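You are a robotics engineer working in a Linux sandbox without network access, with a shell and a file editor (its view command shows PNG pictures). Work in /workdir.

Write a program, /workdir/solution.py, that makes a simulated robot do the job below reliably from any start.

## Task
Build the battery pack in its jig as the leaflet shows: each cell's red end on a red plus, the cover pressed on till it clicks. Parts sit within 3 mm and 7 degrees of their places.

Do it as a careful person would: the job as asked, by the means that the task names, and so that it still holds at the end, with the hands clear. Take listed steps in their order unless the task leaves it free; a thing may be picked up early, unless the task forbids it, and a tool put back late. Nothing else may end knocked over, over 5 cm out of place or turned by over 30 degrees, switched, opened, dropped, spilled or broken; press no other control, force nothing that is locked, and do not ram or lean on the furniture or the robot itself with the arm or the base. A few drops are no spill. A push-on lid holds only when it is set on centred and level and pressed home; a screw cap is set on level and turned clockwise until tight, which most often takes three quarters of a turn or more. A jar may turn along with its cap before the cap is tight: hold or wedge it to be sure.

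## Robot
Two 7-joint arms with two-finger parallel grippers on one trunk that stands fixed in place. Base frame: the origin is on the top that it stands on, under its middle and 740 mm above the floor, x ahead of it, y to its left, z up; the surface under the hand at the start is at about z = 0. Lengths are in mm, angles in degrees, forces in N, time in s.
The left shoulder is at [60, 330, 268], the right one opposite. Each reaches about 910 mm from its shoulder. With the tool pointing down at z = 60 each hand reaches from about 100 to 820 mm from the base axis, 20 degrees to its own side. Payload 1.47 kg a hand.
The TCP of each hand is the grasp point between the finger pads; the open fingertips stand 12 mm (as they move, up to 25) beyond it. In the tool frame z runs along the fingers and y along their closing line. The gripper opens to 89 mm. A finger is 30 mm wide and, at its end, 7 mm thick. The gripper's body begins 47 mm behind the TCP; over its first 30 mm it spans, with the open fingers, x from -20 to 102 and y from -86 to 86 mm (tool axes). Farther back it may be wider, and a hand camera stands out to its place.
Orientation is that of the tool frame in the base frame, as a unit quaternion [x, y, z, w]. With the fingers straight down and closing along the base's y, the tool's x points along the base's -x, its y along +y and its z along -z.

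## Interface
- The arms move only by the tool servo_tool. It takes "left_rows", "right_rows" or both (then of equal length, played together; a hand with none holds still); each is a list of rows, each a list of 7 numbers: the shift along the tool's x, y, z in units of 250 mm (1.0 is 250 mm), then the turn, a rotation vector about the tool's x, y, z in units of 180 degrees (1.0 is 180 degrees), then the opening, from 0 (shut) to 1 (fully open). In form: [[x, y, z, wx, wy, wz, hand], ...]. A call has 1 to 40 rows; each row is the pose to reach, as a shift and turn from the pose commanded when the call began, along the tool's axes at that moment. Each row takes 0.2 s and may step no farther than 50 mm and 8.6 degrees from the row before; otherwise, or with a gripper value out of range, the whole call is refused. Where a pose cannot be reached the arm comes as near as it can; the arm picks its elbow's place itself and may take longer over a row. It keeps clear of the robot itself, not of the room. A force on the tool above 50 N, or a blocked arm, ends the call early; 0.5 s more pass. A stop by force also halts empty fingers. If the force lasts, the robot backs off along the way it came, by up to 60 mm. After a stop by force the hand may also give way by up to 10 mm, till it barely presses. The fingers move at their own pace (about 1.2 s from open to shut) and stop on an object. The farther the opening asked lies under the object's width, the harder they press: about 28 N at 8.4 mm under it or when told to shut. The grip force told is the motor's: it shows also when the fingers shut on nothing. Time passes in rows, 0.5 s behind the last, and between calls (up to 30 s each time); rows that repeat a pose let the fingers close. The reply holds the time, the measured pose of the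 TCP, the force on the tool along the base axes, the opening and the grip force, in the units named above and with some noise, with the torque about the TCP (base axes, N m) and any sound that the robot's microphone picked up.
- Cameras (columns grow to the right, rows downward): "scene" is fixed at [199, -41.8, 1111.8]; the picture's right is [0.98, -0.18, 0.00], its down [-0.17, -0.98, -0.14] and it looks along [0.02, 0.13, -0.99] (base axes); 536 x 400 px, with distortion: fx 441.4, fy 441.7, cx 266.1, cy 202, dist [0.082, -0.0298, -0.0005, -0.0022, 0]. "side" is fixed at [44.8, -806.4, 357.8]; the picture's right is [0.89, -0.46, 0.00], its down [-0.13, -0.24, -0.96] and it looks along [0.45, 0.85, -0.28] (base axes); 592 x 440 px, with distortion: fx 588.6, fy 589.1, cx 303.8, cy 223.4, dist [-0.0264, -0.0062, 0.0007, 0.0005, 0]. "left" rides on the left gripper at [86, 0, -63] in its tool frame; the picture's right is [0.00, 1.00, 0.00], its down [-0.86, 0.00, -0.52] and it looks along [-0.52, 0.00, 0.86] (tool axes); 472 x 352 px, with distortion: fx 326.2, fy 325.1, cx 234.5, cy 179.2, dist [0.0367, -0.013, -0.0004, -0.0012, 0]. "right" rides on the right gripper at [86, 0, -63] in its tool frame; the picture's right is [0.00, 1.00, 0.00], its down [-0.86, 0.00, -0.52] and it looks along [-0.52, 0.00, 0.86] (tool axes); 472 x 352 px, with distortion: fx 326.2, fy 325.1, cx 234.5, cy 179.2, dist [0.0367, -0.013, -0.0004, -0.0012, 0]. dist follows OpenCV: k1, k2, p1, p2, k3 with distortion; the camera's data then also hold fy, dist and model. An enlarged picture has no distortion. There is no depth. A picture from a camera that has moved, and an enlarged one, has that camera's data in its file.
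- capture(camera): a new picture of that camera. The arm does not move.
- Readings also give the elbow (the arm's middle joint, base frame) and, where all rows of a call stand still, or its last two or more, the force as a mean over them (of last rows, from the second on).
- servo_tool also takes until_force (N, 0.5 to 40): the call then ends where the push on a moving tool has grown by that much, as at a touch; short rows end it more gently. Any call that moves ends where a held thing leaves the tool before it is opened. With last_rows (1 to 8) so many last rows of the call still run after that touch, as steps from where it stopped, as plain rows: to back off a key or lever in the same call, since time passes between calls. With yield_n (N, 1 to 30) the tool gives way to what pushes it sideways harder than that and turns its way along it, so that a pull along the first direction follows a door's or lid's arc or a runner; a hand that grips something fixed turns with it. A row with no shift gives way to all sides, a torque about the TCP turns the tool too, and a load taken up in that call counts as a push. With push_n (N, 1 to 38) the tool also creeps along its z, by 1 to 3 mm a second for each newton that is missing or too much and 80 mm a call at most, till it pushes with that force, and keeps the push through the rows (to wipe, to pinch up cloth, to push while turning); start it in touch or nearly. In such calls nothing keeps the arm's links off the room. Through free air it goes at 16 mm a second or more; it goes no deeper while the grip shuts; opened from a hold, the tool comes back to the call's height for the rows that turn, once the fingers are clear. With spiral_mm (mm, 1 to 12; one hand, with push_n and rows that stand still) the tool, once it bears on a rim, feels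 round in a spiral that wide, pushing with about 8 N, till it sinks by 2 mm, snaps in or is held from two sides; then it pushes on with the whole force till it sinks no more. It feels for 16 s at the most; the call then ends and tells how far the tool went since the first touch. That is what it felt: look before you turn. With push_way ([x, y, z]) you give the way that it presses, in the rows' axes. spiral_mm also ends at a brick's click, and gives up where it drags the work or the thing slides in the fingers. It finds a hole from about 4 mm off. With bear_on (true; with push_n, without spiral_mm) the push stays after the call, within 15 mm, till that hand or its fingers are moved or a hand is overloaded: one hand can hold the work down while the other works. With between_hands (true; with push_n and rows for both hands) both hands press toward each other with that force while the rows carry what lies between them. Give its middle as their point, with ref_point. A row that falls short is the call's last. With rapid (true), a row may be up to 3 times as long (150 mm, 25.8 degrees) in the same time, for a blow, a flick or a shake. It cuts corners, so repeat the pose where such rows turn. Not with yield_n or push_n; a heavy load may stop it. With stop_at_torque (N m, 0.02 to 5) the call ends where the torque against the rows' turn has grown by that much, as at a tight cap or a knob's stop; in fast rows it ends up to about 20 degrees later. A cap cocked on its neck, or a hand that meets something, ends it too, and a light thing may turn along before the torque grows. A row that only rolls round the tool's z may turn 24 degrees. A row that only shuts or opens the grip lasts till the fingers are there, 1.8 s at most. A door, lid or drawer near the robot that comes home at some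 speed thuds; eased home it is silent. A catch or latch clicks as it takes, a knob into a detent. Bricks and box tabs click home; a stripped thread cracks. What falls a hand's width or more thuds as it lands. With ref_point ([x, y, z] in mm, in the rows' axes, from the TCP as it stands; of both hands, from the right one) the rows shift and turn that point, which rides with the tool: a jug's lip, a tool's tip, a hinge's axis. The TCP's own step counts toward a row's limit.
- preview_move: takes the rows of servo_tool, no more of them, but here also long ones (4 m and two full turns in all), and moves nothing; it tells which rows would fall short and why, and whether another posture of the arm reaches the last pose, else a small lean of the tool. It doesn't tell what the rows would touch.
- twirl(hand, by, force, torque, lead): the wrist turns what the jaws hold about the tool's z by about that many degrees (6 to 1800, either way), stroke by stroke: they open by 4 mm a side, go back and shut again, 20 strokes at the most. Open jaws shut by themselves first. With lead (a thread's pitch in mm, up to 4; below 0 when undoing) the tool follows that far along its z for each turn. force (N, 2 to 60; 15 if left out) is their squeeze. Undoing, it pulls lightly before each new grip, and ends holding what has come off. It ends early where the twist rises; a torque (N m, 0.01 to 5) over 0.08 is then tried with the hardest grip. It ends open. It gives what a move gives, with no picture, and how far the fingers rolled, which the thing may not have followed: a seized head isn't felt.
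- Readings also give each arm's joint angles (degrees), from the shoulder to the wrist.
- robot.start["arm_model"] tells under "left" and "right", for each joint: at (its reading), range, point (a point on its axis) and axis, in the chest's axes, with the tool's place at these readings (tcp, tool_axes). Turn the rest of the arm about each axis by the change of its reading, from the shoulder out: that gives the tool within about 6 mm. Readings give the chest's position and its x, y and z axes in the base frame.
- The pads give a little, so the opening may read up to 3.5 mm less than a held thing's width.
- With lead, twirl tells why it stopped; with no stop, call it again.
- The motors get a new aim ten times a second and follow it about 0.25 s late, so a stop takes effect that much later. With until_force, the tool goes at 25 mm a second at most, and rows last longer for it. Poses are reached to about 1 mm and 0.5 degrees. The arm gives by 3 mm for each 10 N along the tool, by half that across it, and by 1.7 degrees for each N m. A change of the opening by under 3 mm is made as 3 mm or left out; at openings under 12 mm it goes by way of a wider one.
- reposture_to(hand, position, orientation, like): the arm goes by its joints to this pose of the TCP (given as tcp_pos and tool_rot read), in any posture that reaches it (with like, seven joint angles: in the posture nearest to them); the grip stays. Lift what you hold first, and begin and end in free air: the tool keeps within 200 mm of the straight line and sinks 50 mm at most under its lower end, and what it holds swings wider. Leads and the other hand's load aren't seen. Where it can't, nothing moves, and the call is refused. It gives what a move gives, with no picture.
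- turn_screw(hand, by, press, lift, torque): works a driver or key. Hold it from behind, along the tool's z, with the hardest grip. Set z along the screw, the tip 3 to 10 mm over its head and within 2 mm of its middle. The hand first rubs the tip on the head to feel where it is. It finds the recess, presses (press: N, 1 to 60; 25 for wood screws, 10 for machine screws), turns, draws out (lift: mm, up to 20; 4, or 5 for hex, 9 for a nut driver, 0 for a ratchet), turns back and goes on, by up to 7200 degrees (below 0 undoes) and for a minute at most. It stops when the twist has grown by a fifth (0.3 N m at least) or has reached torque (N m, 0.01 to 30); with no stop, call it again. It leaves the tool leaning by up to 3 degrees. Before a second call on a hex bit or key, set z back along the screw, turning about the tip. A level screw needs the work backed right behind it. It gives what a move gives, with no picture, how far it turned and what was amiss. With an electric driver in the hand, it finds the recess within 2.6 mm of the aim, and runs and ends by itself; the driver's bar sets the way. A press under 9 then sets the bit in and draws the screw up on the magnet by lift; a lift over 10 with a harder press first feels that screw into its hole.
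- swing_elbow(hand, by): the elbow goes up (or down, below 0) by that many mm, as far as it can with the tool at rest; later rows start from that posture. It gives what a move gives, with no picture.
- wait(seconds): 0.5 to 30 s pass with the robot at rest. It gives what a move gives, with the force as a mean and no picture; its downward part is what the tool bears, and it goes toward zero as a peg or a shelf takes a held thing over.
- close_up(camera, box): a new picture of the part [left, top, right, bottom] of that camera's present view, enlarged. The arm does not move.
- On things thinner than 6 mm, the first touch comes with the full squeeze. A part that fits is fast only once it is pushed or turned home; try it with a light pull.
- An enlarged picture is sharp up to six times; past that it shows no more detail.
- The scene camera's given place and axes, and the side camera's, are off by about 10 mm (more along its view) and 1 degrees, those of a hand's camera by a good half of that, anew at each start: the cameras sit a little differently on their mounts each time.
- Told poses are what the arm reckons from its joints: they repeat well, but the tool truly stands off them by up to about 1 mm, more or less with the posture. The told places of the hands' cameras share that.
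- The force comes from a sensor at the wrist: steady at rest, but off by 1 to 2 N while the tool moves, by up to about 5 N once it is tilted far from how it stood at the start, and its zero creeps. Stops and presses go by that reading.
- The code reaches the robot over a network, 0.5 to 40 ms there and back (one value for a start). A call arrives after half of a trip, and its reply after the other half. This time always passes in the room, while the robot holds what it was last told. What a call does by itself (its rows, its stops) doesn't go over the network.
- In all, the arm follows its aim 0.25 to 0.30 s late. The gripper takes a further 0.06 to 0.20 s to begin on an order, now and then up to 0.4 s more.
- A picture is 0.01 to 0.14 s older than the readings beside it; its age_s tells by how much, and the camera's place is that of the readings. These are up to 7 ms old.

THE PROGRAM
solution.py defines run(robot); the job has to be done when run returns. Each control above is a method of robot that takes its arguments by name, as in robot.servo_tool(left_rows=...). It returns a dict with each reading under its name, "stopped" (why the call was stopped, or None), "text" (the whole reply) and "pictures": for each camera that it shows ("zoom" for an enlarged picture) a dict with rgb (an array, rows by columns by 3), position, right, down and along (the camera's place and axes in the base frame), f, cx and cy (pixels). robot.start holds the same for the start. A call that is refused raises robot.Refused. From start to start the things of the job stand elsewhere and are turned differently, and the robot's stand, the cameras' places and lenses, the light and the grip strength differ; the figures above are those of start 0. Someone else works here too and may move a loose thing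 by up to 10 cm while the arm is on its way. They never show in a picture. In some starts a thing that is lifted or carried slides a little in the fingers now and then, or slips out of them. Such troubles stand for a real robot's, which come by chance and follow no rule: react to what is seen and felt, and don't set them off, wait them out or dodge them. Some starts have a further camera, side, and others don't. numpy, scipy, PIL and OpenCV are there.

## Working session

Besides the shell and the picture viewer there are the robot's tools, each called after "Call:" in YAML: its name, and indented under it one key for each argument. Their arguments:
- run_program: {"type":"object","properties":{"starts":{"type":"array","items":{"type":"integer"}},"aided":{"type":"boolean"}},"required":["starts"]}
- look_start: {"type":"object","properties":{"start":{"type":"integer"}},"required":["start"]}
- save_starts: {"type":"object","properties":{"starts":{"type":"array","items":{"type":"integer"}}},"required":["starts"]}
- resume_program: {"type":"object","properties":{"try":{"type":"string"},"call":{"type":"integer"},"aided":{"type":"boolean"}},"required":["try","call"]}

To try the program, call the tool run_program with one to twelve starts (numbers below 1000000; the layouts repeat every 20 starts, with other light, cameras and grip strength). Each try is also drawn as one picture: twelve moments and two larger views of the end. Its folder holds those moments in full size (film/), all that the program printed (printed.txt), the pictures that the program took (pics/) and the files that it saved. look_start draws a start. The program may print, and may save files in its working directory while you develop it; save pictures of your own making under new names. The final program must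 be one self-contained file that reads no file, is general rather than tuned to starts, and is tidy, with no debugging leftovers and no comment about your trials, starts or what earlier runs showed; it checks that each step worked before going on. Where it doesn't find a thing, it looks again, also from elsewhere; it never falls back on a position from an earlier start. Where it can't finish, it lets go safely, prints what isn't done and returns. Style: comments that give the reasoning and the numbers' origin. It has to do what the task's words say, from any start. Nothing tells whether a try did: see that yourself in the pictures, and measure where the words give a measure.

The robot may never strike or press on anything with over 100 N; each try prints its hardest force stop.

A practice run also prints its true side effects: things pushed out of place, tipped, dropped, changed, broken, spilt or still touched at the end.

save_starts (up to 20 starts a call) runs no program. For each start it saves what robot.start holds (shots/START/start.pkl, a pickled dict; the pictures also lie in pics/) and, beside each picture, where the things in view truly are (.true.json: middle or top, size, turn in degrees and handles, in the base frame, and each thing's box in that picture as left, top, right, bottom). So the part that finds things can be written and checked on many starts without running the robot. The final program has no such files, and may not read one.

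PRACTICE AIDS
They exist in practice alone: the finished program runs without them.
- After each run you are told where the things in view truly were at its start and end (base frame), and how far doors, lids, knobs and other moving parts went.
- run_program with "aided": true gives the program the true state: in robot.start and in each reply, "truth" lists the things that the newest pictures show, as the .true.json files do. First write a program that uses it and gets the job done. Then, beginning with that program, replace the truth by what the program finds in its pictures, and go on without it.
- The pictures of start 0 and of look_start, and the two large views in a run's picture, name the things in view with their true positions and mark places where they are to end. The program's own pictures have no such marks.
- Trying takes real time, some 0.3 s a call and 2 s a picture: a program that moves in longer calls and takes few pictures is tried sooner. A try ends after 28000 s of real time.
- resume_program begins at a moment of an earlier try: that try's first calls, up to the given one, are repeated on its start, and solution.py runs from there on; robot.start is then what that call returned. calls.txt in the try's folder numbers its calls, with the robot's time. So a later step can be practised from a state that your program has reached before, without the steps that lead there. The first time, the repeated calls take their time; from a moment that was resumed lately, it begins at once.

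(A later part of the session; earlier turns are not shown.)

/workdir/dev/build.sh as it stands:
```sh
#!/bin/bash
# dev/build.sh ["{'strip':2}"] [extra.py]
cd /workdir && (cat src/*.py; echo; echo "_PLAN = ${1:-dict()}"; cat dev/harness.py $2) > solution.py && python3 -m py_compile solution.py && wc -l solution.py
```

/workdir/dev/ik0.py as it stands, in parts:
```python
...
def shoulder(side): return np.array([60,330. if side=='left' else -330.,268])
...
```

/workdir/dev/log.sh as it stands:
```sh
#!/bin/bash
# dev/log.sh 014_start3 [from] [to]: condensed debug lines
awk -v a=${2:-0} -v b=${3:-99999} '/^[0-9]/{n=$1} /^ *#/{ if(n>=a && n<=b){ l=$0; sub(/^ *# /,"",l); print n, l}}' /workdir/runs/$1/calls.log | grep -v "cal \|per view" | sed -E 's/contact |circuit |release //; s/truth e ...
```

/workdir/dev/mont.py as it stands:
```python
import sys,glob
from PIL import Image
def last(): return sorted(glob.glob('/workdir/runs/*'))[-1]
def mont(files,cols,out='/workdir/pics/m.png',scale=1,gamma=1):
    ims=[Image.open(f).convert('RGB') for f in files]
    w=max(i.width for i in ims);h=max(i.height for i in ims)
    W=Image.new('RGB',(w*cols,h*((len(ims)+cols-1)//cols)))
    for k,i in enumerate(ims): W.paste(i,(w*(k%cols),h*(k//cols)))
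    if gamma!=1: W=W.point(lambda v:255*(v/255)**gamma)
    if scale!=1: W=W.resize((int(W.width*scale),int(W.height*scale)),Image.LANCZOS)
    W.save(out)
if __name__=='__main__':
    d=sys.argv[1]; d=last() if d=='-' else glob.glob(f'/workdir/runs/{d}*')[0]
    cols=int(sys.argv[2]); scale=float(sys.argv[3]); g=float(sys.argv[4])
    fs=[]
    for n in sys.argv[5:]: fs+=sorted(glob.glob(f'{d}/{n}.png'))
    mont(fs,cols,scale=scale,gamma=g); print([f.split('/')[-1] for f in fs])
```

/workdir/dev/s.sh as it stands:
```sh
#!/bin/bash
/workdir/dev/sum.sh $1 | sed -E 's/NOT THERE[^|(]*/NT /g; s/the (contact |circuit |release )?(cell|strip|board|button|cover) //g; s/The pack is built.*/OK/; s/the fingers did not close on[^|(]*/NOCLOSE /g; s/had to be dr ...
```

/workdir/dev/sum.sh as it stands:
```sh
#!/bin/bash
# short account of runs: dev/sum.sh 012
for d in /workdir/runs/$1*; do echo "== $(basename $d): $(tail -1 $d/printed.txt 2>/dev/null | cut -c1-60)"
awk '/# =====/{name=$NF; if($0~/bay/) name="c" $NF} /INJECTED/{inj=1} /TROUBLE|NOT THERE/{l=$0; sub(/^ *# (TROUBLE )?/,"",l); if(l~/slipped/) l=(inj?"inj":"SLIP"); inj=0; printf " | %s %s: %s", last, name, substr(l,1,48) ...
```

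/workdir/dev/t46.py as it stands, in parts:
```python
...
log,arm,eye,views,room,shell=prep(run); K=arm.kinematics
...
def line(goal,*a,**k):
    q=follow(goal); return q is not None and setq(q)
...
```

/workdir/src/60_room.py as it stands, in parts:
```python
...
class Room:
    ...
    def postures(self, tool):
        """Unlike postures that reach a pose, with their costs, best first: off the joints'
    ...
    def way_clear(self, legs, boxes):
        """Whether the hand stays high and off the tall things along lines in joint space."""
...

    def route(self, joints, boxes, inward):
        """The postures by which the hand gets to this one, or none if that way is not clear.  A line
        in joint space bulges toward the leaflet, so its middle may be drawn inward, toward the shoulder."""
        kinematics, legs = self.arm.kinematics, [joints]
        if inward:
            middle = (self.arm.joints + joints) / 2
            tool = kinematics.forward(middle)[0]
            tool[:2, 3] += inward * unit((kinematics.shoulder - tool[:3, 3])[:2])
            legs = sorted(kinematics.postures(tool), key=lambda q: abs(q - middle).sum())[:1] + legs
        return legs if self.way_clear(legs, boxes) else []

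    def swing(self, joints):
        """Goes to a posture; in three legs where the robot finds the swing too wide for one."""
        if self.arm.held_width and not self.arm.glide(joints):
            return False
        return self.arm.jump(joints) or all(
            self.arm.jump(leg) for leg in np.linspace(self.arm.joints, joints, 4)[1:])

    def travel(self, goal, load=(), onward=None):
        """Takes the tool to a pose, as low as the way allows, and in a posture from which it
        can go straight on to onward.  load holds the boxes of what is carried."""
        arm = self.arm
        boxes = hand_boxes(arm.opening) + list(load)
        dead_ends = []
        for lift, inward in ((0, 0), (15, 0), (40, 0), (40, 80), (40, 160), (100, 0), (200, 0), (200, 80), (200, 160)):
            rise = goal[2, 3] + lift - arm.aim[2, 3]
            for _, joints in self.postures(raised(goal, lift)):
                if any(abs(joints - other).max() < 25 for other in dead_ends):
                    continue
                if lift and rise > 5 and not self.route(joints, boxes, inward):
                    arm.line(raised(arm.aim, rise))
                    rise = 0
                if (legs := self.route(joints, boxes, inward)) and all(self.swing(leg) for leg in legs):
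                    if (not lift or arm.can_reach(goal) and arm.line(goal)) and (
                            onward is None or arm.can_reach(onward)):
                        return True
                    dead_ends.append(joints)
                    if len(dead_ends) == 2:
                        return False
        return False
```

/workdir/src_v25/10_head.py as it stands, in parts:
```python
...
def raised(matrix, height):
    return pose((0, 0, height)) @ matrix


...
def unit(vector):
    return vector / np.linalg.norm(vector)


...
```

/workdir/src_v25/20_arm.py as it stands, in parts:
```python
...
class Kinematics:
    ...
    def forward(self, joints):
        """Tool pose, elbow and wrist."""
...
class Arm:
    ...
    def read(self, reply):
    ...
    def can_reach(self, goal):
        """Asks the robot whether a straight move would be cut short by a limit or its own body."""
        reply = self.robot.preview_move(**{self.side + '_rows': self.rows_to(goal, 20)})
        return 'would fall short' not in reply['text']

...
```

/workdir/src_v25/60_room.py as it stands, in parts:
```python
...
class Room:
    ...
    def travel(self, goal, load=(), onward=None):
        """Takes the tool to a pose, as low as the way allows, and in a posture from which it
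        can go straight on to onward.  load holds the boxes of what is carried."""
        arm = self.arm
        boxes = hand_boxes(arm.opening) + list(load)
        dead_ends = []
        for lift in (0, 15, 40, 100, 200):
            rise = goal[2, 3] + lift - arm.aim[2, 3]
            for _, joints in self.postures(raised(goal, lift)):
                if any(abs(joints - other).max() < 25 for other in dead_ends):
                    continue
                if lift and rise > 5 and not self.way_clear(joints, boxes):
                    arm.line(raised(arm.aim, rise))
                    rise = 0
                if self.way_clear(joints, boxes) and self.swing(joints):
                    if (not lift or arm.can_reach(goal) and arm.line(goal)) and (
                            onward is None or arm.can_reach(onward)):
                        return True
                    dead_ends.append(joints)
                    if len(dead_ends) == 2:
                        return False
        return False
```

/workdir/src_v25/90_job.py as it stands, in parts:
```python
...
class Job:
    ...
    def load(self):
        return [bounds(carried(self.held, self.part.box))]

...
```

```bash
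cd /workdir && python3 - <<'EOF'
p='src/60_room.py'; s=open(p).read()
a=s.index("    def route(self"); b=s.index("    def swing(self")
s=s[:a]+'''    def route(self, joints, boxes, detours):
        """The postures by which the hand gets to this one, or none.  A line in joint space bulges
        toward the leaflet; a detour draws its middle, start or end in toward the shoulder."""
        kinematics = self.arm.kinematics
        if self.way_clear([joints], boxes):
            return [joints]
        for inward, share in itertools.product((80, 160), (.5, 0, 1)) if detours else ():
            between = self.arm.joints + share * (joints - self.arm.joints)
            tool = kinematics.forward(between)[0]
            tool[:2, 3] += inward * unit((kinematics.shoulder - tool[:3, 3])[:2])
            via = min(kinematics.postures(tool), key=lambda q: abs(q - between).sum(), default=None)
            if via is not None and self.way_clear([via, joints], boxes):
                return [via, joints]
        return []

'''+s[b:]
a=s.index("        for lift, inward in (("); b=s.index("                    if (not lift or arm.can_reach(goal)")
s=s[:a]+'''        for lift in (0, 15, 40, 100, 200):
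            rise = goal[2, 3] + lift - arm.aim[2, 3]
            for _, joints in self.postures(raised(goal, lift)):
                if any(abs(joints - other).max() < 25 for other in dead_ends):
                    continue
                if lift and rise > 5 and not self.way_clear([joints], boxes):
                    arm.line(raised(arm.aim, rise))
                    rise = 0
                if (legs := self.route(joints, boxes, lift >= 40)) and all(self.swing(leg) for leg in legs):
'''+s[b:]
open(p,'w').write(s)
EOF
for r in $(ls -d runs/02[0-7]_* | sed 's/runs\///'); do [ $(stat -c %s runs/$r/states.pkl 2>/dev/null || echo 0) -gt 1000 ] && echo $r; done | awk -F_start '{r[$2%20]=$0} END{for(k in r) print r[k]}' | sort > dev/runs20.txt; wc -l < dev/runs20.txt;  time (cat dev/runs20.txt | timeout 575 xargs -P 2 -I{} python3 dev/t46.py {} 8 0 > dev/plan.txt 2>&1); grep -c done dev/plan.txt; grep -v done dev/plan.txt | cut -c1-150 | head -40
```

```text
20
20
024_start12 board [ 648. -242.] 179 ['lookouts 1', 'ok']
real	5m51.207s
user	11m32.275s
sys	0m1.903s
```

```bash
cd /workdir && python3 - <<'EOF'
import glob,sys
sys.path.insert(0,'dev')
from mont import mont
import pickle
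fs=[]
for r in ('027_start305','027_start317'):
    fits=pickle.load(open(f'runs/{r}/fits.pkl','rb'))
    k=[i for i,f in enumerate(fits) if f[1]=='locate' and 'strip' in f[2]][-2:]
    fs+=[glob.glob(f'runs/{r}/fit*_{i+1:03d}_locate.png')[0] for i in k]
mont(fs,4,scale=.7)
EOF
```

```text
(no output)
```

View /workdir/pics/m.png

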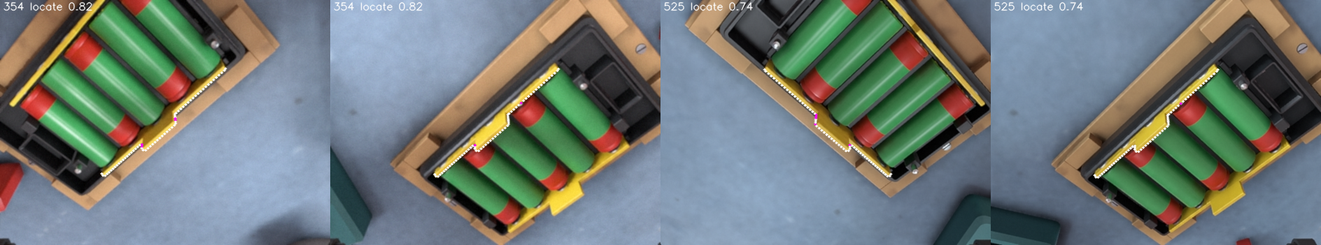

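```bash
cd /workdir && dev/build.sh
```

```text
1843 solution.py
```

Call:
run_program:
  starts: [321,400,401,402,404,406,410,412,413,414,415,418]

```text
start 321: the program ran to its end; ended at 806 s after 574 calls; force stops 0; side effects: none; picture: runs/028_start321/film.png
truly, at the start (base frame, mm): battery cell middle [242.0, 216.0, 15.0], turned -81.0 degrees; battery cell middle [248.0, 184.0, 15.0], turned -81.0 degrees; battery cell middle [253.0, 151.0, 15.0], turned -81.0 degrees; battery cell middle [258.0, 118.0, 15.0], turned -81.0 degrees; battery cell middle [264.0, 86.0, 15.0], turned -81.0 degrees; contact strip middle [342.0, 130.0, 20.0], turned -81.0 degrees; contact strip middle [382.0, 136.0, 20.0], turned -81.0 degrees; circuit board middle [498.0, -396.0, 7.0], turned -78.0 degrees; release button middle [375.0, -18.0, 23.0], turned -162.0 degrees; battery cover middle [206.0, -315.0, 21.0], turned 105.0 degrees; battery leaflet middle [542.0, -24.0, 133.0], turned -91.0 degrees; battery lower shell middle [258.0, -76.0, 22.0], turned -81.0 degrees
truly, at the end (base frame, mm): battery cell middle [263.0, -107.0, 19.0], turned 99.0 degrees; battery cell middle [256.0, -62.0, 19.0], turned 99.0 degrees; battery cell middle [266.0, -128.0, 19.0], turned -81.0 degrees; battery cell middle [259.0, -84.0, 19.0], turned -80.0 degrees; battery cell middle [253.0, -41.0, 19.0], turned -81.0 degrees; contact strip middle [295.0, -78.0, 26.0], turned -81.0 degrees; contact strip middle [224.0, -90.0, 26.0], turned -81.0 degrees; circuit board middle [260.0, -84.0, 37.0], turned -81.0 degrees; release button middle [249.0, -15.0, 33.0], turned -81.0 degrees; battery cover middle [258.0, -76.0, 39.0], turned -81.0 degrees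; battery lower shell middle [258.0, -76.0, 22.0], turned -81.0 degrees; battery leaflet middle [542.0, -24.0, 133.0], turned -91.0 degrees
The pack is built and its cover has clicked.

start 400: the program ran to its end; ended at 810 s after 578 calls; force stops 0; side effects: none; picture: runs/028_start400/film.png
truly, at the start (base frame, mm): battery cell middle [242.0, 366.0, 15.0], turned -81.0 degrees; battery cell middle [248.0, 334.0, 15.0], turned -81.0 degrees; battery cell middle [253.0, 301.0, 15.0], turned -81.0 degrees; battery cell middle [258.0, 268.0, 15.0], turned -81.0 degrees; battery cell middle [263.0, 236.0, 15.0], turned -81.0 degrees; contact strip middle [342.0, 280.0, 20.0], turned -81.0 degrees; contact strip middle [382.0, 286.0, 20.0], turned -81.0 degrees; circuit board middle [372.0, -216.0, 7.0], turned -4.0 degrees; release button middle [158.0, -62.0, 23.0], turned 113.0 degrees; battery cover middle [142.0, -195.0, 21.0], turned -148.0 degrees; short breaker point middle [399.0, -558.0, 84.0], turned -81.0 degrees; battery leaflet middle [530.0, 93.0, 133.0], turned -88.0 degrees
truly, at the end (base frame, mm): battery cell middle [264.0, 43.0, 19.0], turned 99.0 degrees; battery cell middle [257.0, 88.0, 19.0], turned 99.0 degrees; battery cell middle [267.0, 21.0, 19.0], turned -80.0 degrees; battery cell middle [260.0, 65.0, 19.0], turned -81.0 degrees; battery cell middle [253.0, 110.0, 19.0], turned -80.0 degrees; contact strip middle [295.0, 71.0, 26.0], turned -81.0 degrees; contact strip middle [224.0, 60.0, 26.0], turned -81.0 degrees; circuit board middle [260.0, 65.0, 37.0], turned -81.0 degrees; release button middle [250.0, 134.0, 33.0], turned 99.0 degrees; battery cover middle [259.0, 74.0, 39.0], turned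 -81.0 degrees; battery lower shell middle [259.0, 74.0, 22.0], turned -81.0 degrees; battery leaflet middle [530.0, 93.0, 133.0], turned -88.0 degrees
The pack is built and its cover has clicked.

start 401: the program ran to its end; ended at 1283 s after 859 calls; force stops 0; side effects: none; picture: runs/028_start401/film.png
truly, at the start (base frame, mm): battery cell middle [242.0, 216.0, 15.0], turned -81.0 degrees; battery cell middle [248.0, 184.0, 15.0], turned -81.0 degrees; battery cell middle [253.0, 151.0, 15.0], turned -81.0 degrees; battery cell middle [258.0, 118.0, 15.0], turned -81.0 degrees; battery cell middle [264.0, 86.0, 15.0], turned -81.0 degrees; contact strip middle [342.0, 130.0, 20.0], turned -81.0 degrees; contact strip middle [382.0, 136.0, 20.0], turned -81.0 degrees; circuit board middle [498.0, -396.0, 7.0], turned -78.0 degrees; release button middle [375.0, -18.0, 23.0], turned -162.0 degrees; battery cover middle [206.0, -315.0, 21.0], turned 105.0 degrees; battery leaflet middle [542.0, -24.0, 133.0], turned -91.0 degrees; battery lower shell middle [258.0, -76.0, 22.0], turned -81.0 degrees
truly, at the end (base frame, mm): battery cell middle [257.0, -63.0, 19.0], turned 99.0 degrees; battery cell middle [263.0, -107.0, 19.0], turned 99.0 degrees; battery cell middle [267.0, -129.0, 19.0], turned -81.0 degrees; battery cell middle [260.0, -84.0, 19.0], turned -81.0 degrees; battery cell middle [253.0, -41.0, 19.0], turned -81.0 degrees; contact strip middle [224.0, -91.0, 26.0], turned 99.0 degrees; contact strip middle [296.0, -79.0, 26.0], turned -81.0 degrees; circuit board middle [260.0, -84.0, 37.0], turned -81.0 degrees; release button middle [250.0, -16.0, 33.0], turned -81.0 degrees; battery cover middle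 [259.0, -76.0, 39.0], turned -81.0 degrees; battery lower shell middle [259.0, -76.0, 22.0], turned -81.0 degrees; battery leaflet middle [542.0, -24.0, 133.0], turned -91.0 degrees
The pack is built and its cover has clicked.

start 402: the program ran to its end; ended at 823 s after 584 calls; force stops 0; side effects: none; picture: runs/028_start402/film.png
truly, at the start (base frame, mm): battery cell middle [242.0, 216.0, 15.0], turned -81.0 degrees; battery cell middle [248.0, 184.0, 15.0], turned -81.0 degrees; battery cell middle [253.0, 151.0, 15.0], turned -81.0 degrees; battery cell middle [258.0, 118.0, 15.0], turned -81.0 degrees; battery cell middle [263.0, 86.0, 15.0], turned -81.0 degrees; contact strip middle [342.0, 130.0, 20.0], turned -81.0 degrees; contact strip middle [382.0, 136.0, 20.0], turned -81.0 degrees; circuit board middle [485.0, -396.0, 7.0], turned 168.0 degrees; release button middle [404.0, -3.0, 23.0], turned -89.0 degrees; battery cover middle [260.0, -338.0, 21.0], turned -169.0 degrees; battery leaflet middle [568.0, 0.0, 133.0], turned -84.0 degrees; battery lower shell middle [258.0, -76.0, 22.0], turned -81.0 degrees
truly, at the end (base frame, mm): battery cell middle [263.0, -107.0, 19.0], turned 99.0 degrees; battery cell middle [256.0, -62.0, 19.0], turned 99.0 degrees; battery cell middle [267.0, -128.0, 19.0], turned -80.0 degrees; battery cell middle [260.0, -85.0, 19.0], turned -81.0 degrees; battery cell middle [254.0, -40.0, 19.0], turned -81.0 degrees; contact strip middle [296.0, -79.0, 26.0], turned -81.0 degrees; contact strip middle [225.0, -90.0, 26.0], turned -81.0 degrees; circuit board middle [261.0, -84.0, 37.0], turned -81.0 degrees; release button middle [249.0, -15.0, 33.0], turned 99.0 degrees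; battery cover middle [259.0, -75.0, 39.0], turned -81.0 degrees; battery lower shell middle [259.0, -75.0, 22.0], turned -81.0 degrees; battery leaflet middle [568.0, 0.0, 133.0], turned -84.0 degrees
The pack is built and its cover has clicked.

start 404: the program ran to its end; ended at 831 s after 563 calls; force stops 0; side effects: none; picture: runs/028_start404/film.png
truly, at the start (base frame, mm): battery cell middle [292.0, 216.0, 15.0], turned -81.0 degrees; battery cell middle [298.0, 184.0, 15.0], turned -81.0 degrees; battery cell middle [303.0, 151.0, 15.0], turned -81.0 degrees; battery cell middle [308.0, 118.0, 15.0], turned -81.0 degrees; battery cell middle [313.0, 86.0, 15.0], turned -81.0 degrees; contact strip middle [392.0, 130.0, 20.0], turned -81.0 degrees; contact strip middle [432.0, 136.0, 20.0], turned -81.0 degrees; circuit board middle [409.0, -392.0, 7.0], turned -93.0 degrees; release button middle [406.0, -11.0, 23.0], turned -78.0 degrees; battery cover middle [239.0, -409.0, 21.0], turned 117.0 degrees; battery leaflet middle [598.0, 9.0, 133.0], turned -85.0 degrees; battery lower shell middle [308.0, -76.0, 22.0], turned -81.0 degrees
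truly, at the end (base frame, mm): battery cell middle [306.0, -62.0, 19.0], turned 99.0 degrees; battery cell middle [316.0, -129.0, 19.0], turned -81.0 degrees; battery cell middle [310.0, -84.0, 19.0], turned -81.0 degrees; battery cell middle [313.0, -106.0, 19.0], turned 99.0 degrees; battery cell middle [303.0, -40.0, 19.0], turned -81.0 degrees; contact strip middle [345.0, -79.0, 26.0], turned -81.0 degrees; contact strip middle [273.0, -91.0, 26.0], turned -81.0 degrees; circuit board middle [310.0, -84.0, 37.0], turned -81.0 degrees; release button middle [298.0, -16.0, 33.0], turned -80.0 degrees; battery cover middle [308.0, -76.0, 39.0], turned -81.0 degrees; battery lower shell middle [308.0, -76.0, 22.0], turned -81.0 degrees; battery leaflet middle [598.0, 9.0, 133.0], turned -85.0 degrees
The pack is built and its cover has clicked.

start 406: the program ran to its end; ended at 732 s after 528 calls; force stops 0; side effects: none; picture: runs/028_start406/film.png
truly, at the start (base frame, mm): battery cell middle [292.0, 216.0, 15.0], turned -81.0 degrees; battery cell middle [298.0, 184.0, 15.0], turned -81.0 degrees; battery cell middle [303.0, 151.0, 15.0], turned -81.0 degrees; battery cell middle [308.0, 118.0, 15.0], turned -81.0 degrees; battery cell middle [313.0, 86.0, 15.0], turned -81.0 degrees; contact strip middle [392.0, 130.0, 20.0], turned -81.0 degrees; contact strip middle [432.0, 136.0, 20.0], turned -81.0 degrees; circuit board middle [486.0, -454.0, 7.0], turned 5.0 degrees; release button middle [206.0, -27.0, 23.0], turned -23.0 degrees; battery cover middle [324.0, -285.0, 21.0], turned 114.0 degrees; battery leaflet middle [618.0, -7.0, 133.0], turned -85.0 degrees; battery lower shell middle [308.0, -76.0, 22.0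], turned -81.0 degrees
truly, at the end (base frame, mm): battery cell middle [313.0, -106.0, 19.0], turned 99.0 degrees; battery cell middle [306.0, -62.0, 19.0], turned 99.0 degrees; battery cell middle [317.0, -129.0, 19.0], turned -81.0 degrees; battery cell middle [310.0, -85.0, 19.0], turned -81.0 degrees; battery cell middle [302.0, -41.0, 19.0], turned -81.0 degrees; contact strip middle [346.0, -79.0, 26.0], turned -81.0 degrees; contact strip middle [273.0, -90.0, 26.0], turned -81.0 degrees; circuit board middle [310.0, -85.0, 37.0], turned -81.0 degrees; release button middle [298.0, -16.0, 33.0], turned -80.0 degrees; battery cover middle [308.0, -76.0, 39.0], turned -81.0 degrees; battery lower shell middle [308.0, -76.0, 22.0], turned -81.0 degrees; battery leaflet middle [618.0, -7.0, 133.0], turned -85.0 degrees
The pack is built and its cover has clicked.

start 410: the program ran to its end; ended at 726 s after 520 calls; force stops 0; side effects: none; picture: runs/028_start410/film.png
truly, at the start (base frame, mm): battery cell middle [292.0, 216.0, 15.0], turned -81.0 degrees; battery cell middle [298.0, 184.0, 15.0], turned -81.0 degrees; battery cell middle [303.0, 151.0, 15.0], turned -81.0 degrees; battery cell middle [308.0, 118.0, 15.0], turned -81.0 degrees; battery cell middle [313.0, 86.0, 15.0], turned -81.0 degrees; contact strip middle [392.0, 130.0, 20.0], turned -81.0 degrees; contact strip middle [432.0, 136.0, 20.0], turned -81.0 degrees; circuit board middle [507.0, -351.0, 7.0], turned 7.0 degrees; release button middle [429.0, -37.0, 23.0], turned -173.0 degrees; battery cover middle [252.0, -357.0, 21.0], turned 178.0 degrees; battery leaflet middle [605.0, 43.0, 133.0], turned -82.0 degrees; battery lower shell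 middle [308.0, -76.0, 22.0], turned -81.0 degrees
truly, at the end (base frame, mm): battery cell middle [313.0, -107.0, 19.0], turned 99.0 degrees; battery cell middle [306.0, -62.0, 19.0], turned 99.0 degrees; battery cell middle [317.0, -129.0, 19.0], turned -81.0 degrees; battery cell middle [310.0, -85.0, 19.0], turned -81.0 degrees; battery cell middle [303.0, -40.0, 19.0], turned -81.0 degrees; contact strip middle [345.0, -80.0, 26.0], turned -81.0 degrees; contact strip middle [273.0, -90.0, 26.0], turned -81.0 degrees; circuit board middle [311.0, -85.0, 37.0], turned -81.0 degrees; release button middle [299.0, -16.0, 33.0], turned -80.0 degrees; battery cover middle [308.0, -76.0, 39.0], turned -81.0 degrees; battery lower shell middle [308.0, -76.0, 22.0], turned -81.0 degrees; battery leaflet middle [605.0, 43.0, 133.0], turned -82.0 degrees
The pack is built and its cover has clicked.

start 412: the program ran to its end; ended at 827 s after 589 calls; force stops 0; side effects: none; picture: runs/028_start412/film.png
truly, at the start (base frame, mm): battery cell middle [292.0, 216.0, 15.0], turned -81.0 degrees; battery cell middle [298.0, 184.0, 15.0], turned -81.0 degrees; battery cell middle [303.0, 151.0, 15.0], turned -81.0 degrees; battery cell middle [308.0, 118.0, 15.0], turned -81.0 degrees; battery cell middle [313.0, 86.0, 15.0], turned -81.0 degrees; contact strip middle [392.0, 130.0, 20.0], turned -81.0 degrees; contact strip middle [432.0, 136.0, 20.0], turned -81.0 degrees; circuit board middle [587.0, -290.0, 7.0], turned -177.0 degrees; release button middle [194.0, -119.0, 23.0], turned -85.0 degrees; battery cover middle [333.0, -298.0, 21.0], turned 148.0 degrees; battery lower shell middle [308.0, -76.0, 22.0], turned -81.0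 degrees; battery leaflet middle [590.0, 56.0, 133.0], turned -89.0 degrees
truly, at the end (base frame, mm): battery cell middle [313.0, -107.0, 19.0], turned 99.0 degrees; battery cell middle [306.0, -62.0, 19.0], turned 99.0 degrees; battery cell middle [317.0, -128.0, 19.0], turned -81.0 degrees; battery cell middle [310.0, -84.0, 19.0], turned -82.0 degrees; battery cell middle [303.0, -40.0, 19.0], turned -81.0 degrees; contact strip middle [345.0, -79.0, 26.0], turned -81.0 degrees; contact strip middle [274.0, -90.0, 26.0], turned -81.0 degrees; circuit board middle [310.0, -85.0, 37.0], turned -81.0 degrees; release button middle [299.0, -15.0, 33.0], turned -81.0 degrees; battery cover middle [308.0, -75.0, 39.0], turned -81.0 degrees; battery lower shell middle [308.0, -75.0, 22.0], turned -81.0 degrees; battery leaflet middle [590.0, 56.0, 133.0], turned -89.0 degrees
The pack is built and its cover has clicked.

start 413: the program ran to its end; ended at 730 s after 532 calls; force stops 0; side effects: none; picture: runs/028_start413/film.png
truly, at the start (base frame, mm): battery cell middle [295.0, 216.0, 15.0], turned -82.0 degrees; battery cell middle [298.0, 184.0, 15.0], turned -81.0 degrees; battery cell middle [303.0, 151.0, 15.0], turned -81.0 degrees; battery cell middle [308.0, 118.0, 15.0], turned -81.0 degrees; battery cell middle [313.0, 86.0, 15.0], turned -81.0 degrees; contact strip middle [392.0, 130.0, 20.0], turned -81.0 degrees; contact strip middle [432.0, 136.0, 20.0], turned -81.0 degrees; circuit board middle [483.0, -437.0, 7.0], turned 5.0 degrees; release button middle [399.0, 27.0, 23.0], turned 53.0 degrees; battery cover middle [274.0, -316.0, 21.0], turned -128.0 degrees; battery leaflet middle [581.0, -35.0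, 133.0], turned -93.0 degrees; battery lower shell middle [308.0, -76.0, 22.0], turned -81.0 degrees
truly, at the end (base frame, mm): battery cell middle [313.0, -106.0, 19.0], turned 99.0 degrees; battery cell middle [306.0, -63.0, 19.0], turned 99.0 degrees; battery cell middle [317.0, -129.0, 19.0], turned -81.0 degrees; battery cell middle [310.0, -84.0, 19.0], turned -81.0 degrees; battery cell middle [303.0, -40.0, 19.0], turned -81.0 degrees; contact strip middle [345.0, -79.0, 26.0], turned -81.0 degrees; contact strip middle [273.0, -90.0, 26.0], turned -81.0 degrees; circuit board middle [310.0, -84.0, 37.0], turned -81.0 degrees; release button middle [298.0, -15.0, 33.0], turned 99.0 degrees; battery cover middle [308.0, -76.0, 39.0], turned -81.0 degrees; battery lower shell middle [308.0, -76.0, 22.0], turned -81.0 degrees; battery leaflet middle [581.0, -35.0, 133.0], turned -93.0 degrees
The pack is built and its cover has clicked.

start 414: the program ran to its end; ended at 732 s after 517 calls; force stops 0; side effects: none; picture: runs/028_start414/film.png
truly, at the start (base frame, mm): battery cell middle [292.0, 266.0, 15.0], turned -81.0 degrees; battery cell middle [298.0, 234.0, 15.0], turned -81.0 degrees; battery cell middle [303.0, 201.0, 15.0], turned -81.0 degrees; battery cell middle [308.0, 168.0, 15.0], turned -81.0 degrees; battery cell middle [313.0, 136.0, 15.0], turned -81.0 degrees; contact strip middle [392.0, 180.0, 20.0], turned -81.0 degrees; contact strip middle [432.0, 186.0, 20.0], turned -81.0 degrees; circuit board middle [423.0, 27.0, 7.0], turned 87.0 degrees; release button middle [466.0, -261.0, 23.0], turned 166.0 degrees; battery cover middle [356.0, -227.0, 21.0], turned -81.0 degrees; battery lower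 shell middle [308.0, -26.0, 22.0], turned -81.0 degrees; battery leaflet middle [623.0, -8.0, 133.0], turned -81.0 degrees
truly, at the end (base frame, mm): battery cell middle [313.0, -57.0, 19.0], turned 99.0 degrees; battery cell middle [306.0, -13.0, 19.0], turned 99.0 degrees; battery cell middle [317.0, -79.0, 19.0], turned -81.0 degrees; battery cell middle [310.0, -35.0, 19.0], turned -81.0 degrees; battery cell middle [303.0, 9.0, 19.0], turned -80.0 degrees; contact strip middle [345.0, -29.0, 26.0], turned -81.0 degrees; contact strip middle [274.0, -40.0, 26.0], turned -81.0 degrees; circuit board middle [310.0, -35.0, 37.0], turned -81.0 degrees; release button middle [299.0, 34.0, 33.0], turned -80.0 degrees; battery cover middle [308.0, -26.0, 39.0], turned -81.0 degrees; battery lower shell middle [308.0, -26.0, 22.0], turned -81.0 degrees; battery leaflet middle [623.0, -8.0, 133.0], turned -81.0 degrees
The pack is built and its cover has clicked.

start 415: the program ran to its end; ended at 764 s after 559 calls; force stops 0; side effects: none; picture: runs/028_start415/film.png
truly, at the start (base frame, mm): battery cell middle [292.0, 216.0, 15.0], turned -81.0 degrees; battery cell middle [298.0, 184.0, 15.0], turned -81.0 degrees; battery cell middle [303.0, 151.0, 15.0], turned -81.0 degrees; battery cell middle [308.0, 118.0, 15.0], turned -81.0 degrees; battery cell middle [313.0, 86.0, 15.0], turned -81.0 degrees; contact strip middle [392.0, 130.0, 20.0], turned -81.0 degrees; contact strip middle [432.0, 136.0, 20.0], turned -81.0 degrees; circuit board middle [621.0, -338.0, 7.0], turned 87.0 degrees; release button middle [395.0, -353.0, 23.0], turned 146.0 degrees; battery cover middle [241.0, -354.0, 21.0], turned 157.0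 degrees; battery leaflet middle [606.0, 45.0, 133.0], turned -83.0 degrees; battery lower shell middle [308.0, -76.0, 22.0], turned -81.0 degrees
truly, at the end (base frame, mm): battery cell middle [314.0, -107.0, 19.0], turned 99.0 degrees; battery cell middle [306.0, -62.0, 19.0], turned 99.0 degrees; battery cell middle [317.0, -129.0, 19.0], turned -81.0 degrees; battery cell middle [310.0, -85.0, 19.0], turned -81.0 degrees; battery cell middle [303.0, -41.0, 19.0], turned -81.0 degrees; contact strip middle [346.0, -78.0, 26.0], turned -81.0 degrees; contact strip middle [274.0, -91.0, 26.0], turned -81.0 degrees; circuit board middle [310.0, -84.0, 37.0], turned -81.0 degrees; release button middle [299.0, -16.0, 33.0], turned -81.0 degrees; battery cover middle [308.0, -76.0, 39.0], turned -81.0 degrees; battery lower shell middle [308.0, -76.0, 22.0], turned -81.0 degrees; battery leaflet middle [606.0, 45.0, 133.0], turned -83.0 degrees
The pack is built and its cover has clicked.

start 418: the program ran to its end; ended at 950 s after 633 calls; force stops 0; side effects: none; picture: runs/028_start418/film.png
truly, at the start (base frame, mm): battery cell middle [292.0, 216.0, 15.0], turned -81.0 degrees; battery cell middle [298.0, 184.0, 15.0], turned -81.0 degrees; battery cell middle [303.0, 151.0, 15.0], turned -81.0 degrees; battery cell middle [308.0, 118.0, 15.0], turned -81.0 degrees; battery cell middle [313.0, 86.0, 15.0], turned -81.0 degrees; contact strip middle [392.0, 130.0, 20.0], turned -81.0 degrees; contact strip middle [432.0, 136.0, 20.0], turned -81.0 degrees; circuit board middle [452.0, -97.0, 7.0], turned -88.0 degrees; release button middle [334.0, -213.0, 23.0], turned 144.0 degrees; battery cover middle [267.0,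 -373.0, 21.0], turned 57.0 degrees; battery lower shell middle [308.0, -76.0, 22.0], turned -81.0 degrees; battery leaflet middle [609.0, -95.0, 133.0], turned -89.0 degrees
truly, at the end (base frame, mm): battery cell middle [313.0, -106.0, 19.0], turned 99.0 degrees; battery cell middle [307.0, -63.0, 19.0], turned 98.0 degrees; battery cell middle [317.0, -129.0, 19.0], turned -81.0 degrees; battery cell middle [310.0, -84.0, 19.0], turned -82.0 degrees; battery cell middle [303.0, -40.0, 19.0], turned -81.0 degrees; contact strip middle [345.0, -79.0, 26.0], turned -81.0 degrees; contact strip middle [274.0, -91.0, 26.0], turned -81.0 degrees; circuit board middle [310.0, -84.0, 37.0], turned -81.0 degrees; release button middle [299.0, -16.0, 33.0], turned 99.0 degrees; battery cover middle [308.0, -76.0, 39.0], turned -81.0 degrees; battery lower shell middle [308.0, -76.0, 22.0], turned -81.0 degrees; battery leaflet middle [609.0, -95.0, 133.0], turned -89.0 degrees
The pack is built and its cover has clicked.
```

```bash
cd /workdir && W=420 dev/s.sh 028 | grep -v "^$\|extra:$"; for r in runs/02[78]_*; do grep -h "# locate" $r/calls.log | uniq | awk -v r=${r#runs/} '{ n=""; for(i=3;i<=NF;i++){ if($i ~ /^[0-9.]+$/){print n, $i, r; break} else n=$i } }'; done | sort -k1,1 -k2,2n | awk '{c[$1]++; if(c[$1]<=5) o[$1]=o[$1]" "$2"("substr($3,10)")"; a[$1,c[$1]]=$2} END{for(k in o) print k, "n",c[k],"median",a[k,int(c[k]/2)], o[k]}'; grep -h STEADY runs/02[78]_*/calls.log | tr -d '[](),' | awk '{print $3; print $4}' | sort -n | sed -n '1,2p;$p'; grep -c "lowered (0, 0)" runs/028*/calls.log | cut -d: -f2 | tr '\n' ' '; grep "lowered" runs/02[78]*/calls.log | grep -v "(0, 0)" | cut -c1-110
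```

```text
== 028_start321: OK
 (499 g1 w46.4 30)
== 028_start400: OK
 (486 g1 w46.4 30) (500 g1 w46.4 30)
== 028_start401: OK
 | 201 c2: SLIP | 332 strip: SLIP (364 g2 w19 13) | 373 strip: Trouble('NOCLOSE (444 g2 w19 6) | 456 strip: SLIP (488 g2 w19 11) | 497 strip: Trouble('NOCLOSE (531 DRAG) | 533 strip: Trouble('had to be pushed clea (565 g1 w26 30) (787 g1 w46.4 30)
== 028_start402: OK
 | 446 button: SLIP
  extra: cover 1
== 028_start404: OK
 | 117 c3: SLIP
  extra: strip 1
== 028_start406: OK
  extra: button 2
== 028_start410: OK
== 028_start412: OK
 | 331 strip: SLIP (363 g1 w26 15)
== 028_start413: OK
== 028_start414: OK
== 028_start415: OK
  extra: strip 8
== 028_start418: OK
 | 203 c2: SLIP | 430 board: SLIP
strip n 86 median 0.72  0.55(209) 0.56(321) 0.56(321) 0.56(400) 0.58(311)
cell n 206 median 0.79  0.44(418) 0.6(401) 0.67(400) 0.68(209) 0.7(203)
board n 52 median 0.56  0.39(209) 0.4(321) 0.41(415) 0.42(418) 0.43(406)
cover n 41 median 0.68  0.45(317) 0.51(203) 0.52(400) 0.55(410) 0.58(329)
button n 39 median 0.74  0.63(203) 0.65(317) 0.66(209) 0.67(329) 0.67(406)
36.522410947657626
36.55184231011522
37.25703176550805
11 11 12 10 10 10 10 10 10 10 10 10 runs/027_start303/calls.log:   # lowered (0, 1) [-0.27  1.4   6.78] 0 [0.1 0.  0.6]
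runs/027_start303/calls.log:   # lowered (0, -1) [-0.17 -0.54 -0.32] 0 [ 0.2 -0.1  0.7]
runs/027_start311/calls.log:   # lowered (0, 1) [0.08 0.86 7.64] 7.041987107468557 [ 0.2 -0.6  0.2]
runs/027_start311/calls.log:   # lowered (0, 1) [-0.2   0.72 -0.32] 0 [ 0.  -0.3 -0.1]
runs/027_start311/calls.log:   # lowered (0, 1) [0.66 0.81 3.52] 0 [-0.1 -1.6 -0.9]
runs/028_start402/calls.log:   # lowered (0, 1) [0.39 0.8  3.37] 0 [-0.4 -0.4 -0.6]
runs/028_start404/calls.log:   # lowered (0, 1) [-0.45  0.84  3.46] 0 [-0.6  0.5  0.1]
runs/028_start406/calls.log:   # lowered (0, 1) [-0.54  0.95 13.56] 0 [-1.  -0.1 -0.1]
runs/028_start406/calls.log:   # lowered (0, -1) [-0.28 -0.61 -0.14] 0 [-0.4  0.4  0.2]
runs/028_start415/calls.log:   # lowered (0, 1) [ 0.2   0.86 11.07] 0 [-0.7  0.4  1.6]
runs/028_start415/calls.log:   # lowered (0, -1) [-0.66 -0.73  9.97] 0 [-0.3  1.7  1.3]
runs/028_start415/calls.log:   # lowered (1, 0) [ 2.11  0.15 11.27] 0 [-0.2  0.1  1.8]
runs/028_start415/calls.log:   # lowered (-1, 0) [-2.19 -0.18 10.27] 0 [-0.1 -0.5  0.7]
runs/028_start415/calls.log:   # lowered (1, 1) [ 2.32  0.83 10.97] 0 [-0.3  0.1  1.1]
runs/028_start415/calls.log:   # lowered (-1, -1) [-2.46 -1.26  7.87] 0 [ 0.2 -0.2  1.4]
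runs/028_start415/calls.log:   # lowered (1, -1) [ 2.29 -1.29 11.07] 0 [-0.3  0.2  1.6]
runs/028_start415/calls.log:   # lowered (-1, 1) [-2.21  0.32  0.17] 0 [-0.1 -0.1  1.5]
```

```bash
cd /workdir && awk '/^[0-9]/{n=$1} (n>=376 && n<=425)' runs/028_start321/calls.log | grep -v "close_u\|wait\|preview" | sed -E 's/ f \[[^]]*\]//; s/ q \[.*//; s/ +/ /g' | cut -c1-100 | grep -A3 -B1 "near board\|hand board" | head -30; W=130 dev/log.sh 028_start415 255 375 | grep -v lowered | head -20
```

```text
266 locate cell 0.75 
266 SEAT [-0.73 0.17 -0.41 0.91 0. 0.06]
266 ===== the far strip
273 locate strip 0.66 
276 grip 0 2.4 0 0.0 0.00
279 near strip 0.69 [0.42 0.23 -0. -0. -0. -0.07] 
286 hand strip 0.66 [0. 0.01 -0. -0. -0. 0.33] 
294 hand strip 0.79 [2.1 -0.07 -0. -0.27 0. -0.04] 
332 locate strip 0.77 
332 SEAT [-0.34 -0.44 -0.64 -0.08 0.28 0.18]
332 ===== the near strip
339 locate strip 0.75 
342 grip 0 2.4 0 0.0 0.00
345 near strip 0.73 [0.8 0.07 -0. 0. -0. 0.11] 
352 hand strip 0.48 [-0.05 0.15 -0. -0.06 0. -0.46] 
360 hand strip 0.69 [0.8 -0.02 -0. -0.17 0. -0.] 
374 locate strip 0.81 
374 SEAT [-1.11 -0.58 -0.49 -0.16 0.21 -0.42]
374 ===== the board
```

```bash
cd /workdir && grep -n "near board\|hand board\|locate board" runs/028_start321/calls.log | cut -c1-70; awk '/near board/{k++} k>=1' runs/028_start321/calls.log | awk '/hand board/{h++} h==1' | grep -v "close_u\|wait\|preview" | sed -E 's/ f \[[^]]*\]//; s/ q \[.*//; s/ +/ /g' | cut -c1-80 | head -12
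```

```text
(no output)
```

```bash
cd /workdir && grep -n "circuit board" runs/028_start321/calls.log | cut -c1-70; awk '/hand circuit board/{h++} h==1' runs/028_start321/calls.log | grep -v "close_u\|wait\|preview" | sed -E 's/ f \[[^]]*\]//; s/ q \[.*//; s/ +/ /g' | cut -c1-80 | head -12
```

```text
434:   # ===== the circuit board
446:   # locate circuit board 0.54 
447:   # locate circuit board 0.54 
476:   # near circuit board 0.88 [-0.13 -0.37 -0.01  0.    0.01  0.03]
484:   # hand circuit board 0.95 [-0.27  0.19  0.07  0.17  0.   -0.06]
500:   # hand circuit board 0.95 [-0.15 -0.16  0.06  0.01  0.19  0.05]
516:   # locate circuit board 0.53 
517:   # locate circuit board 0.53 
 # hand circuit board 0.95 [-0.27 0.19 0.07 0.17 0. -0.06] 
395 servo t 532.1 [502.6, -418.9, 53.5] w 34.0 24.5
396 servo t 533.3 [503.1, -418.8, 84.8] w 34.0 24.6
397 servo t 534.2 [503.1, -418.9, 100.4] w 34.0 25.2
398 servo t 535.0 [502.9, -418.7, 124.8] w 34.0 25.1
399 servo t 537.1 [424.4, -402.6, 124.9] w 34.0 25.0
400 repos t 537.9 [424.6, -402.7, 124.7] w 34.0 25.0
401 servo t 543.2 [293.1, -126.8, 126.0] w 34.0 25.0
402 servo t 544.4 [263.1, -107.7, 125.3] w 34.0 24.7
403 repos t 545.8 [263.2, -107.3, 125.2] w 34.0 24.4
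405 servo t 546.8 [263.4, -107.3, 85.1] w 34.0 25.1
407 servo {'until_force': 8} t 547.8 [263.4, -107.4, 75.8] w 34.0 25.1
```

```bash
cd /workdir && cat dev/mkresume.py dev/resume.py; sed -n 393,397p runs/027_start321/calls.txt; grep "^39[3-6] " runs/027_start321/calls.log | cut -c1-60
```

```text
# mkresume.py run call [plan]: builds a solution that resumes at the take at or before that call
__name__='x'; exec(open('/workdir/dev/t20.py').read())
import base64,subprocess
run,call=sys.argv[1],int(sys.argv[2]); S=pickle.load(open(f'/workdir/runs/{run}/states.pkl','rb')); k=max(k for k in S if k<=call); s=S[k]
log,arm,eye,views,room,shell=prep(run); f=[f for f in pickle.load(open(f'/workdir/runs/{run}/fits.pkl','rb')) if f[0]<=k][-1]
st={a:b for a,b in log[0][2].items() if a!='truth'}; st['pictures']={'right':dict(st['pictures']['right'])}; st['pictures']['right']['rgb']=np.zeros((352,472,3),np.uint8)
s.update(start=st,mount=f[6],gains=f[9],leaflets=eye.leaflets)
open('/tmp/res.py','w').write('_STATE = %r\n'%base64.b64encode(pickle.dumps(s))+open('/workdir/dev/resume.py').read())
subprocess.run(['/workdir/dev/build.sh',sys.argv[3] if len(sys.argv)>3 else 'dict()','/tmp/res.py']); print('call',k, log[k][2].get('time'))
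# resumes in the middle of a try: the state at a take comes from _STATE
_init2 = Job.__init__
def _resume(self, robot):
    import base64
    S = _pk.loads(base64.b64decode(_STATE)); P = {p.name: p for p in GRIPS}
    first = type('R', (), {})(); first.start = dict(S['start']); first.start.update({k: v for k, v in robot.start.items() if k != 'pictures'})
    robot.start = S['start']; _init2(self, robot); self.arm.read(first.start); self.arm.aim = self.arm.tool; self.left.read(first.start); self.left.aim = self.left.tool
    b = self.bench; b.shell = S['shell']; b.loose = [Sighting(a, P[p], q) for a, p, q in S['loose']]; b.holders = S['holders']; self.room.tall = S['tall']; self.room.covered = S['covered']
    self.eye.packed = [(P[p], q) for p, q in S['packed']]; self.grooves = [(P[p], q) for p, q in S['grooves']]; self.eye.mount = S['mount']; self.eye.gains = S['gains']; self.eye.leaflets = S['leaflets']
    self.to_do = [s for s in self.to_do if not any(k is s.part and np.allclose(q, b.shell @ s.seat) for k, q in self.eye.packed)]
Job.__init__ = _resume
393 525.3 s reposture_to
394 526.3 s wait
395 526.4 s close_up
396 530.1 s servo_tool
397 532.0 s reposture_to
393 repos  t 525.3 [517.8, -381.9, 142.1] f [-0.5, 0.4, 0.6]
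394 wait {'seconds': 0.5} t 526.3 [517.6, -381.9, 142.0] f [
395 close_u {'box': [41, 9, 416, 289]} 
396 servo  t 530.1 [517.6, -381.9, 142.0] f [-0.4, 0.3, 0.6]
```

```bash
cd /workdir && python3 dev/mkresume.py 027_start321 396
```

```text
1855 solution.py
call 395 None
```

Call:
resume_program:
  try: "027_start321"
  call: 394

```text
start 321: the program ran to its end; ended at 901 s after 245 calls; force stops 0; side effects: none; picture: runs/029_start321/film.png
truly, at the start (base frame, mm): battery cell middle [242.0, 216.0, 15.0], turned -81.0 degrees; battery cell middle [248.0, 184.0, 15.0], turned -81.0 degrees; battery cell middle [253.0, 151.0, 15.0], turned -81.0 degrees; battery cell middle [258.0, 118.0, 15.0], turned -81.0 degrees; battery cell middle [264.0, 86.0, 15.0], turned -81.0 degrees; contact strip middle [342.0, 130.0, 20.0], turned -81.0 degrees; contact strip middle [382.0, 136.0, 20.0], turned -81.0 degrees; circuit board middle [498.0, -396.0, 7.0], turned -78.0 degrees; release button middle [375.0, -18.0, 23.0], turned -162.0 degrees; battery cover middle [206.0, -315.0, 21.0], turned 105.0 degrees; battery leaflet middle [542.0, -24.0, 133.0], turned -91.0 degrees; battery lower shell middle [258.0, -76.0, 22.0], turned -81.0 degrees
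truly, at the end (base frame, mm): battery cell middle [263.0, -106.0, 19.0], turned 99.0 degrees; battery cell middle [256.0, -62.0, 19.0], turned 99.0 degrees; battery cell middle [267.0, -128.0, 19.0], turned -81.0 degrees; battery cell middle [260.0, -84.0, 19.0], turned -80.0 degrees; battery cell middle [253.0, -40.0, 19.0], turned -81.0 degrees; contact strip middle [296.0, -79.0, 26.0], turned -81.0 degrees; contact strip middle [225.0, -90.0, 26.0], turned -81.0 degrees; circuit board middle [261.0, -84.0, 37.0], turned -81.0 degrees; release button middle [249.0, -16.0, 33.0], turned -82.0 degrees; battery cover middle [259.0, -75.0, 39.0], turned -81.0 degrees; battery lower shell middle [259.0, -75.0, 22.0], turned -81.0 degrees; battery leaflet middle [542.0, -24.0, 133.0], turned -91.0 degrees
The pack is built and its cover has clicked.
```

```bash
cd /workdir && W=300 dev/s.sh 029; awk '/hand circuit board/{h++} h==1' runs/029_start321/calls.log | grep -v "close_u\|wait\|preview" | sed -E 's/ f \[[^]]*\]//; s/ q \[.*//; s/ +/ /g' | cut -c1-80 | head -12; dev/build.sh "dict(cell=1,strip=1,board=2,button=1,cover=2,p=.6,seed=5)"
```

```text
== 029_start321: OK
 (152 g1 w46.4 30) | 166 cover: SLIP
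  extra: button 2
 # hand circuit board 0.85 [-0.48 -0. 0.07 0.15 -0. 0.09] 
42 servo t 583.1 [578.1, -467.0, 54.2] w 34.0 23.7
43 servo t 584.2 [578.3, -466.6, 85.9] w 34.0 23.6
44 servo t 585.1 [578.0, -466.5, 100.3] w 34.0 23.3
45 servo t 586.0 [578.0, -466.6, 125.4] w 34.0 23.9
46 servo t 589.3 [423.2, -425.9, 126.4] w 34.0 23.4
47 repos t 590.1 [423.7, -426.0, 126.6] w 34.0 23.8
48 servo t 595.6 [310.9, -141.9, 127.4] w 34.0 23.1
49 servo t 597.2 [263.2, -108.1, 125.9] w 34.0 23.5
50 repos t 598.6 [263.4, -107.5, 126.0] w 34.0 23.6
52 servo t 599.7 [263.2, -108.7, 86.0] w 34.0 23.5
54 servo {'until_force': 8} t 600.6 [262.9, -108.3, 77.2] w 34.0 23.9
1843 solution.py
```

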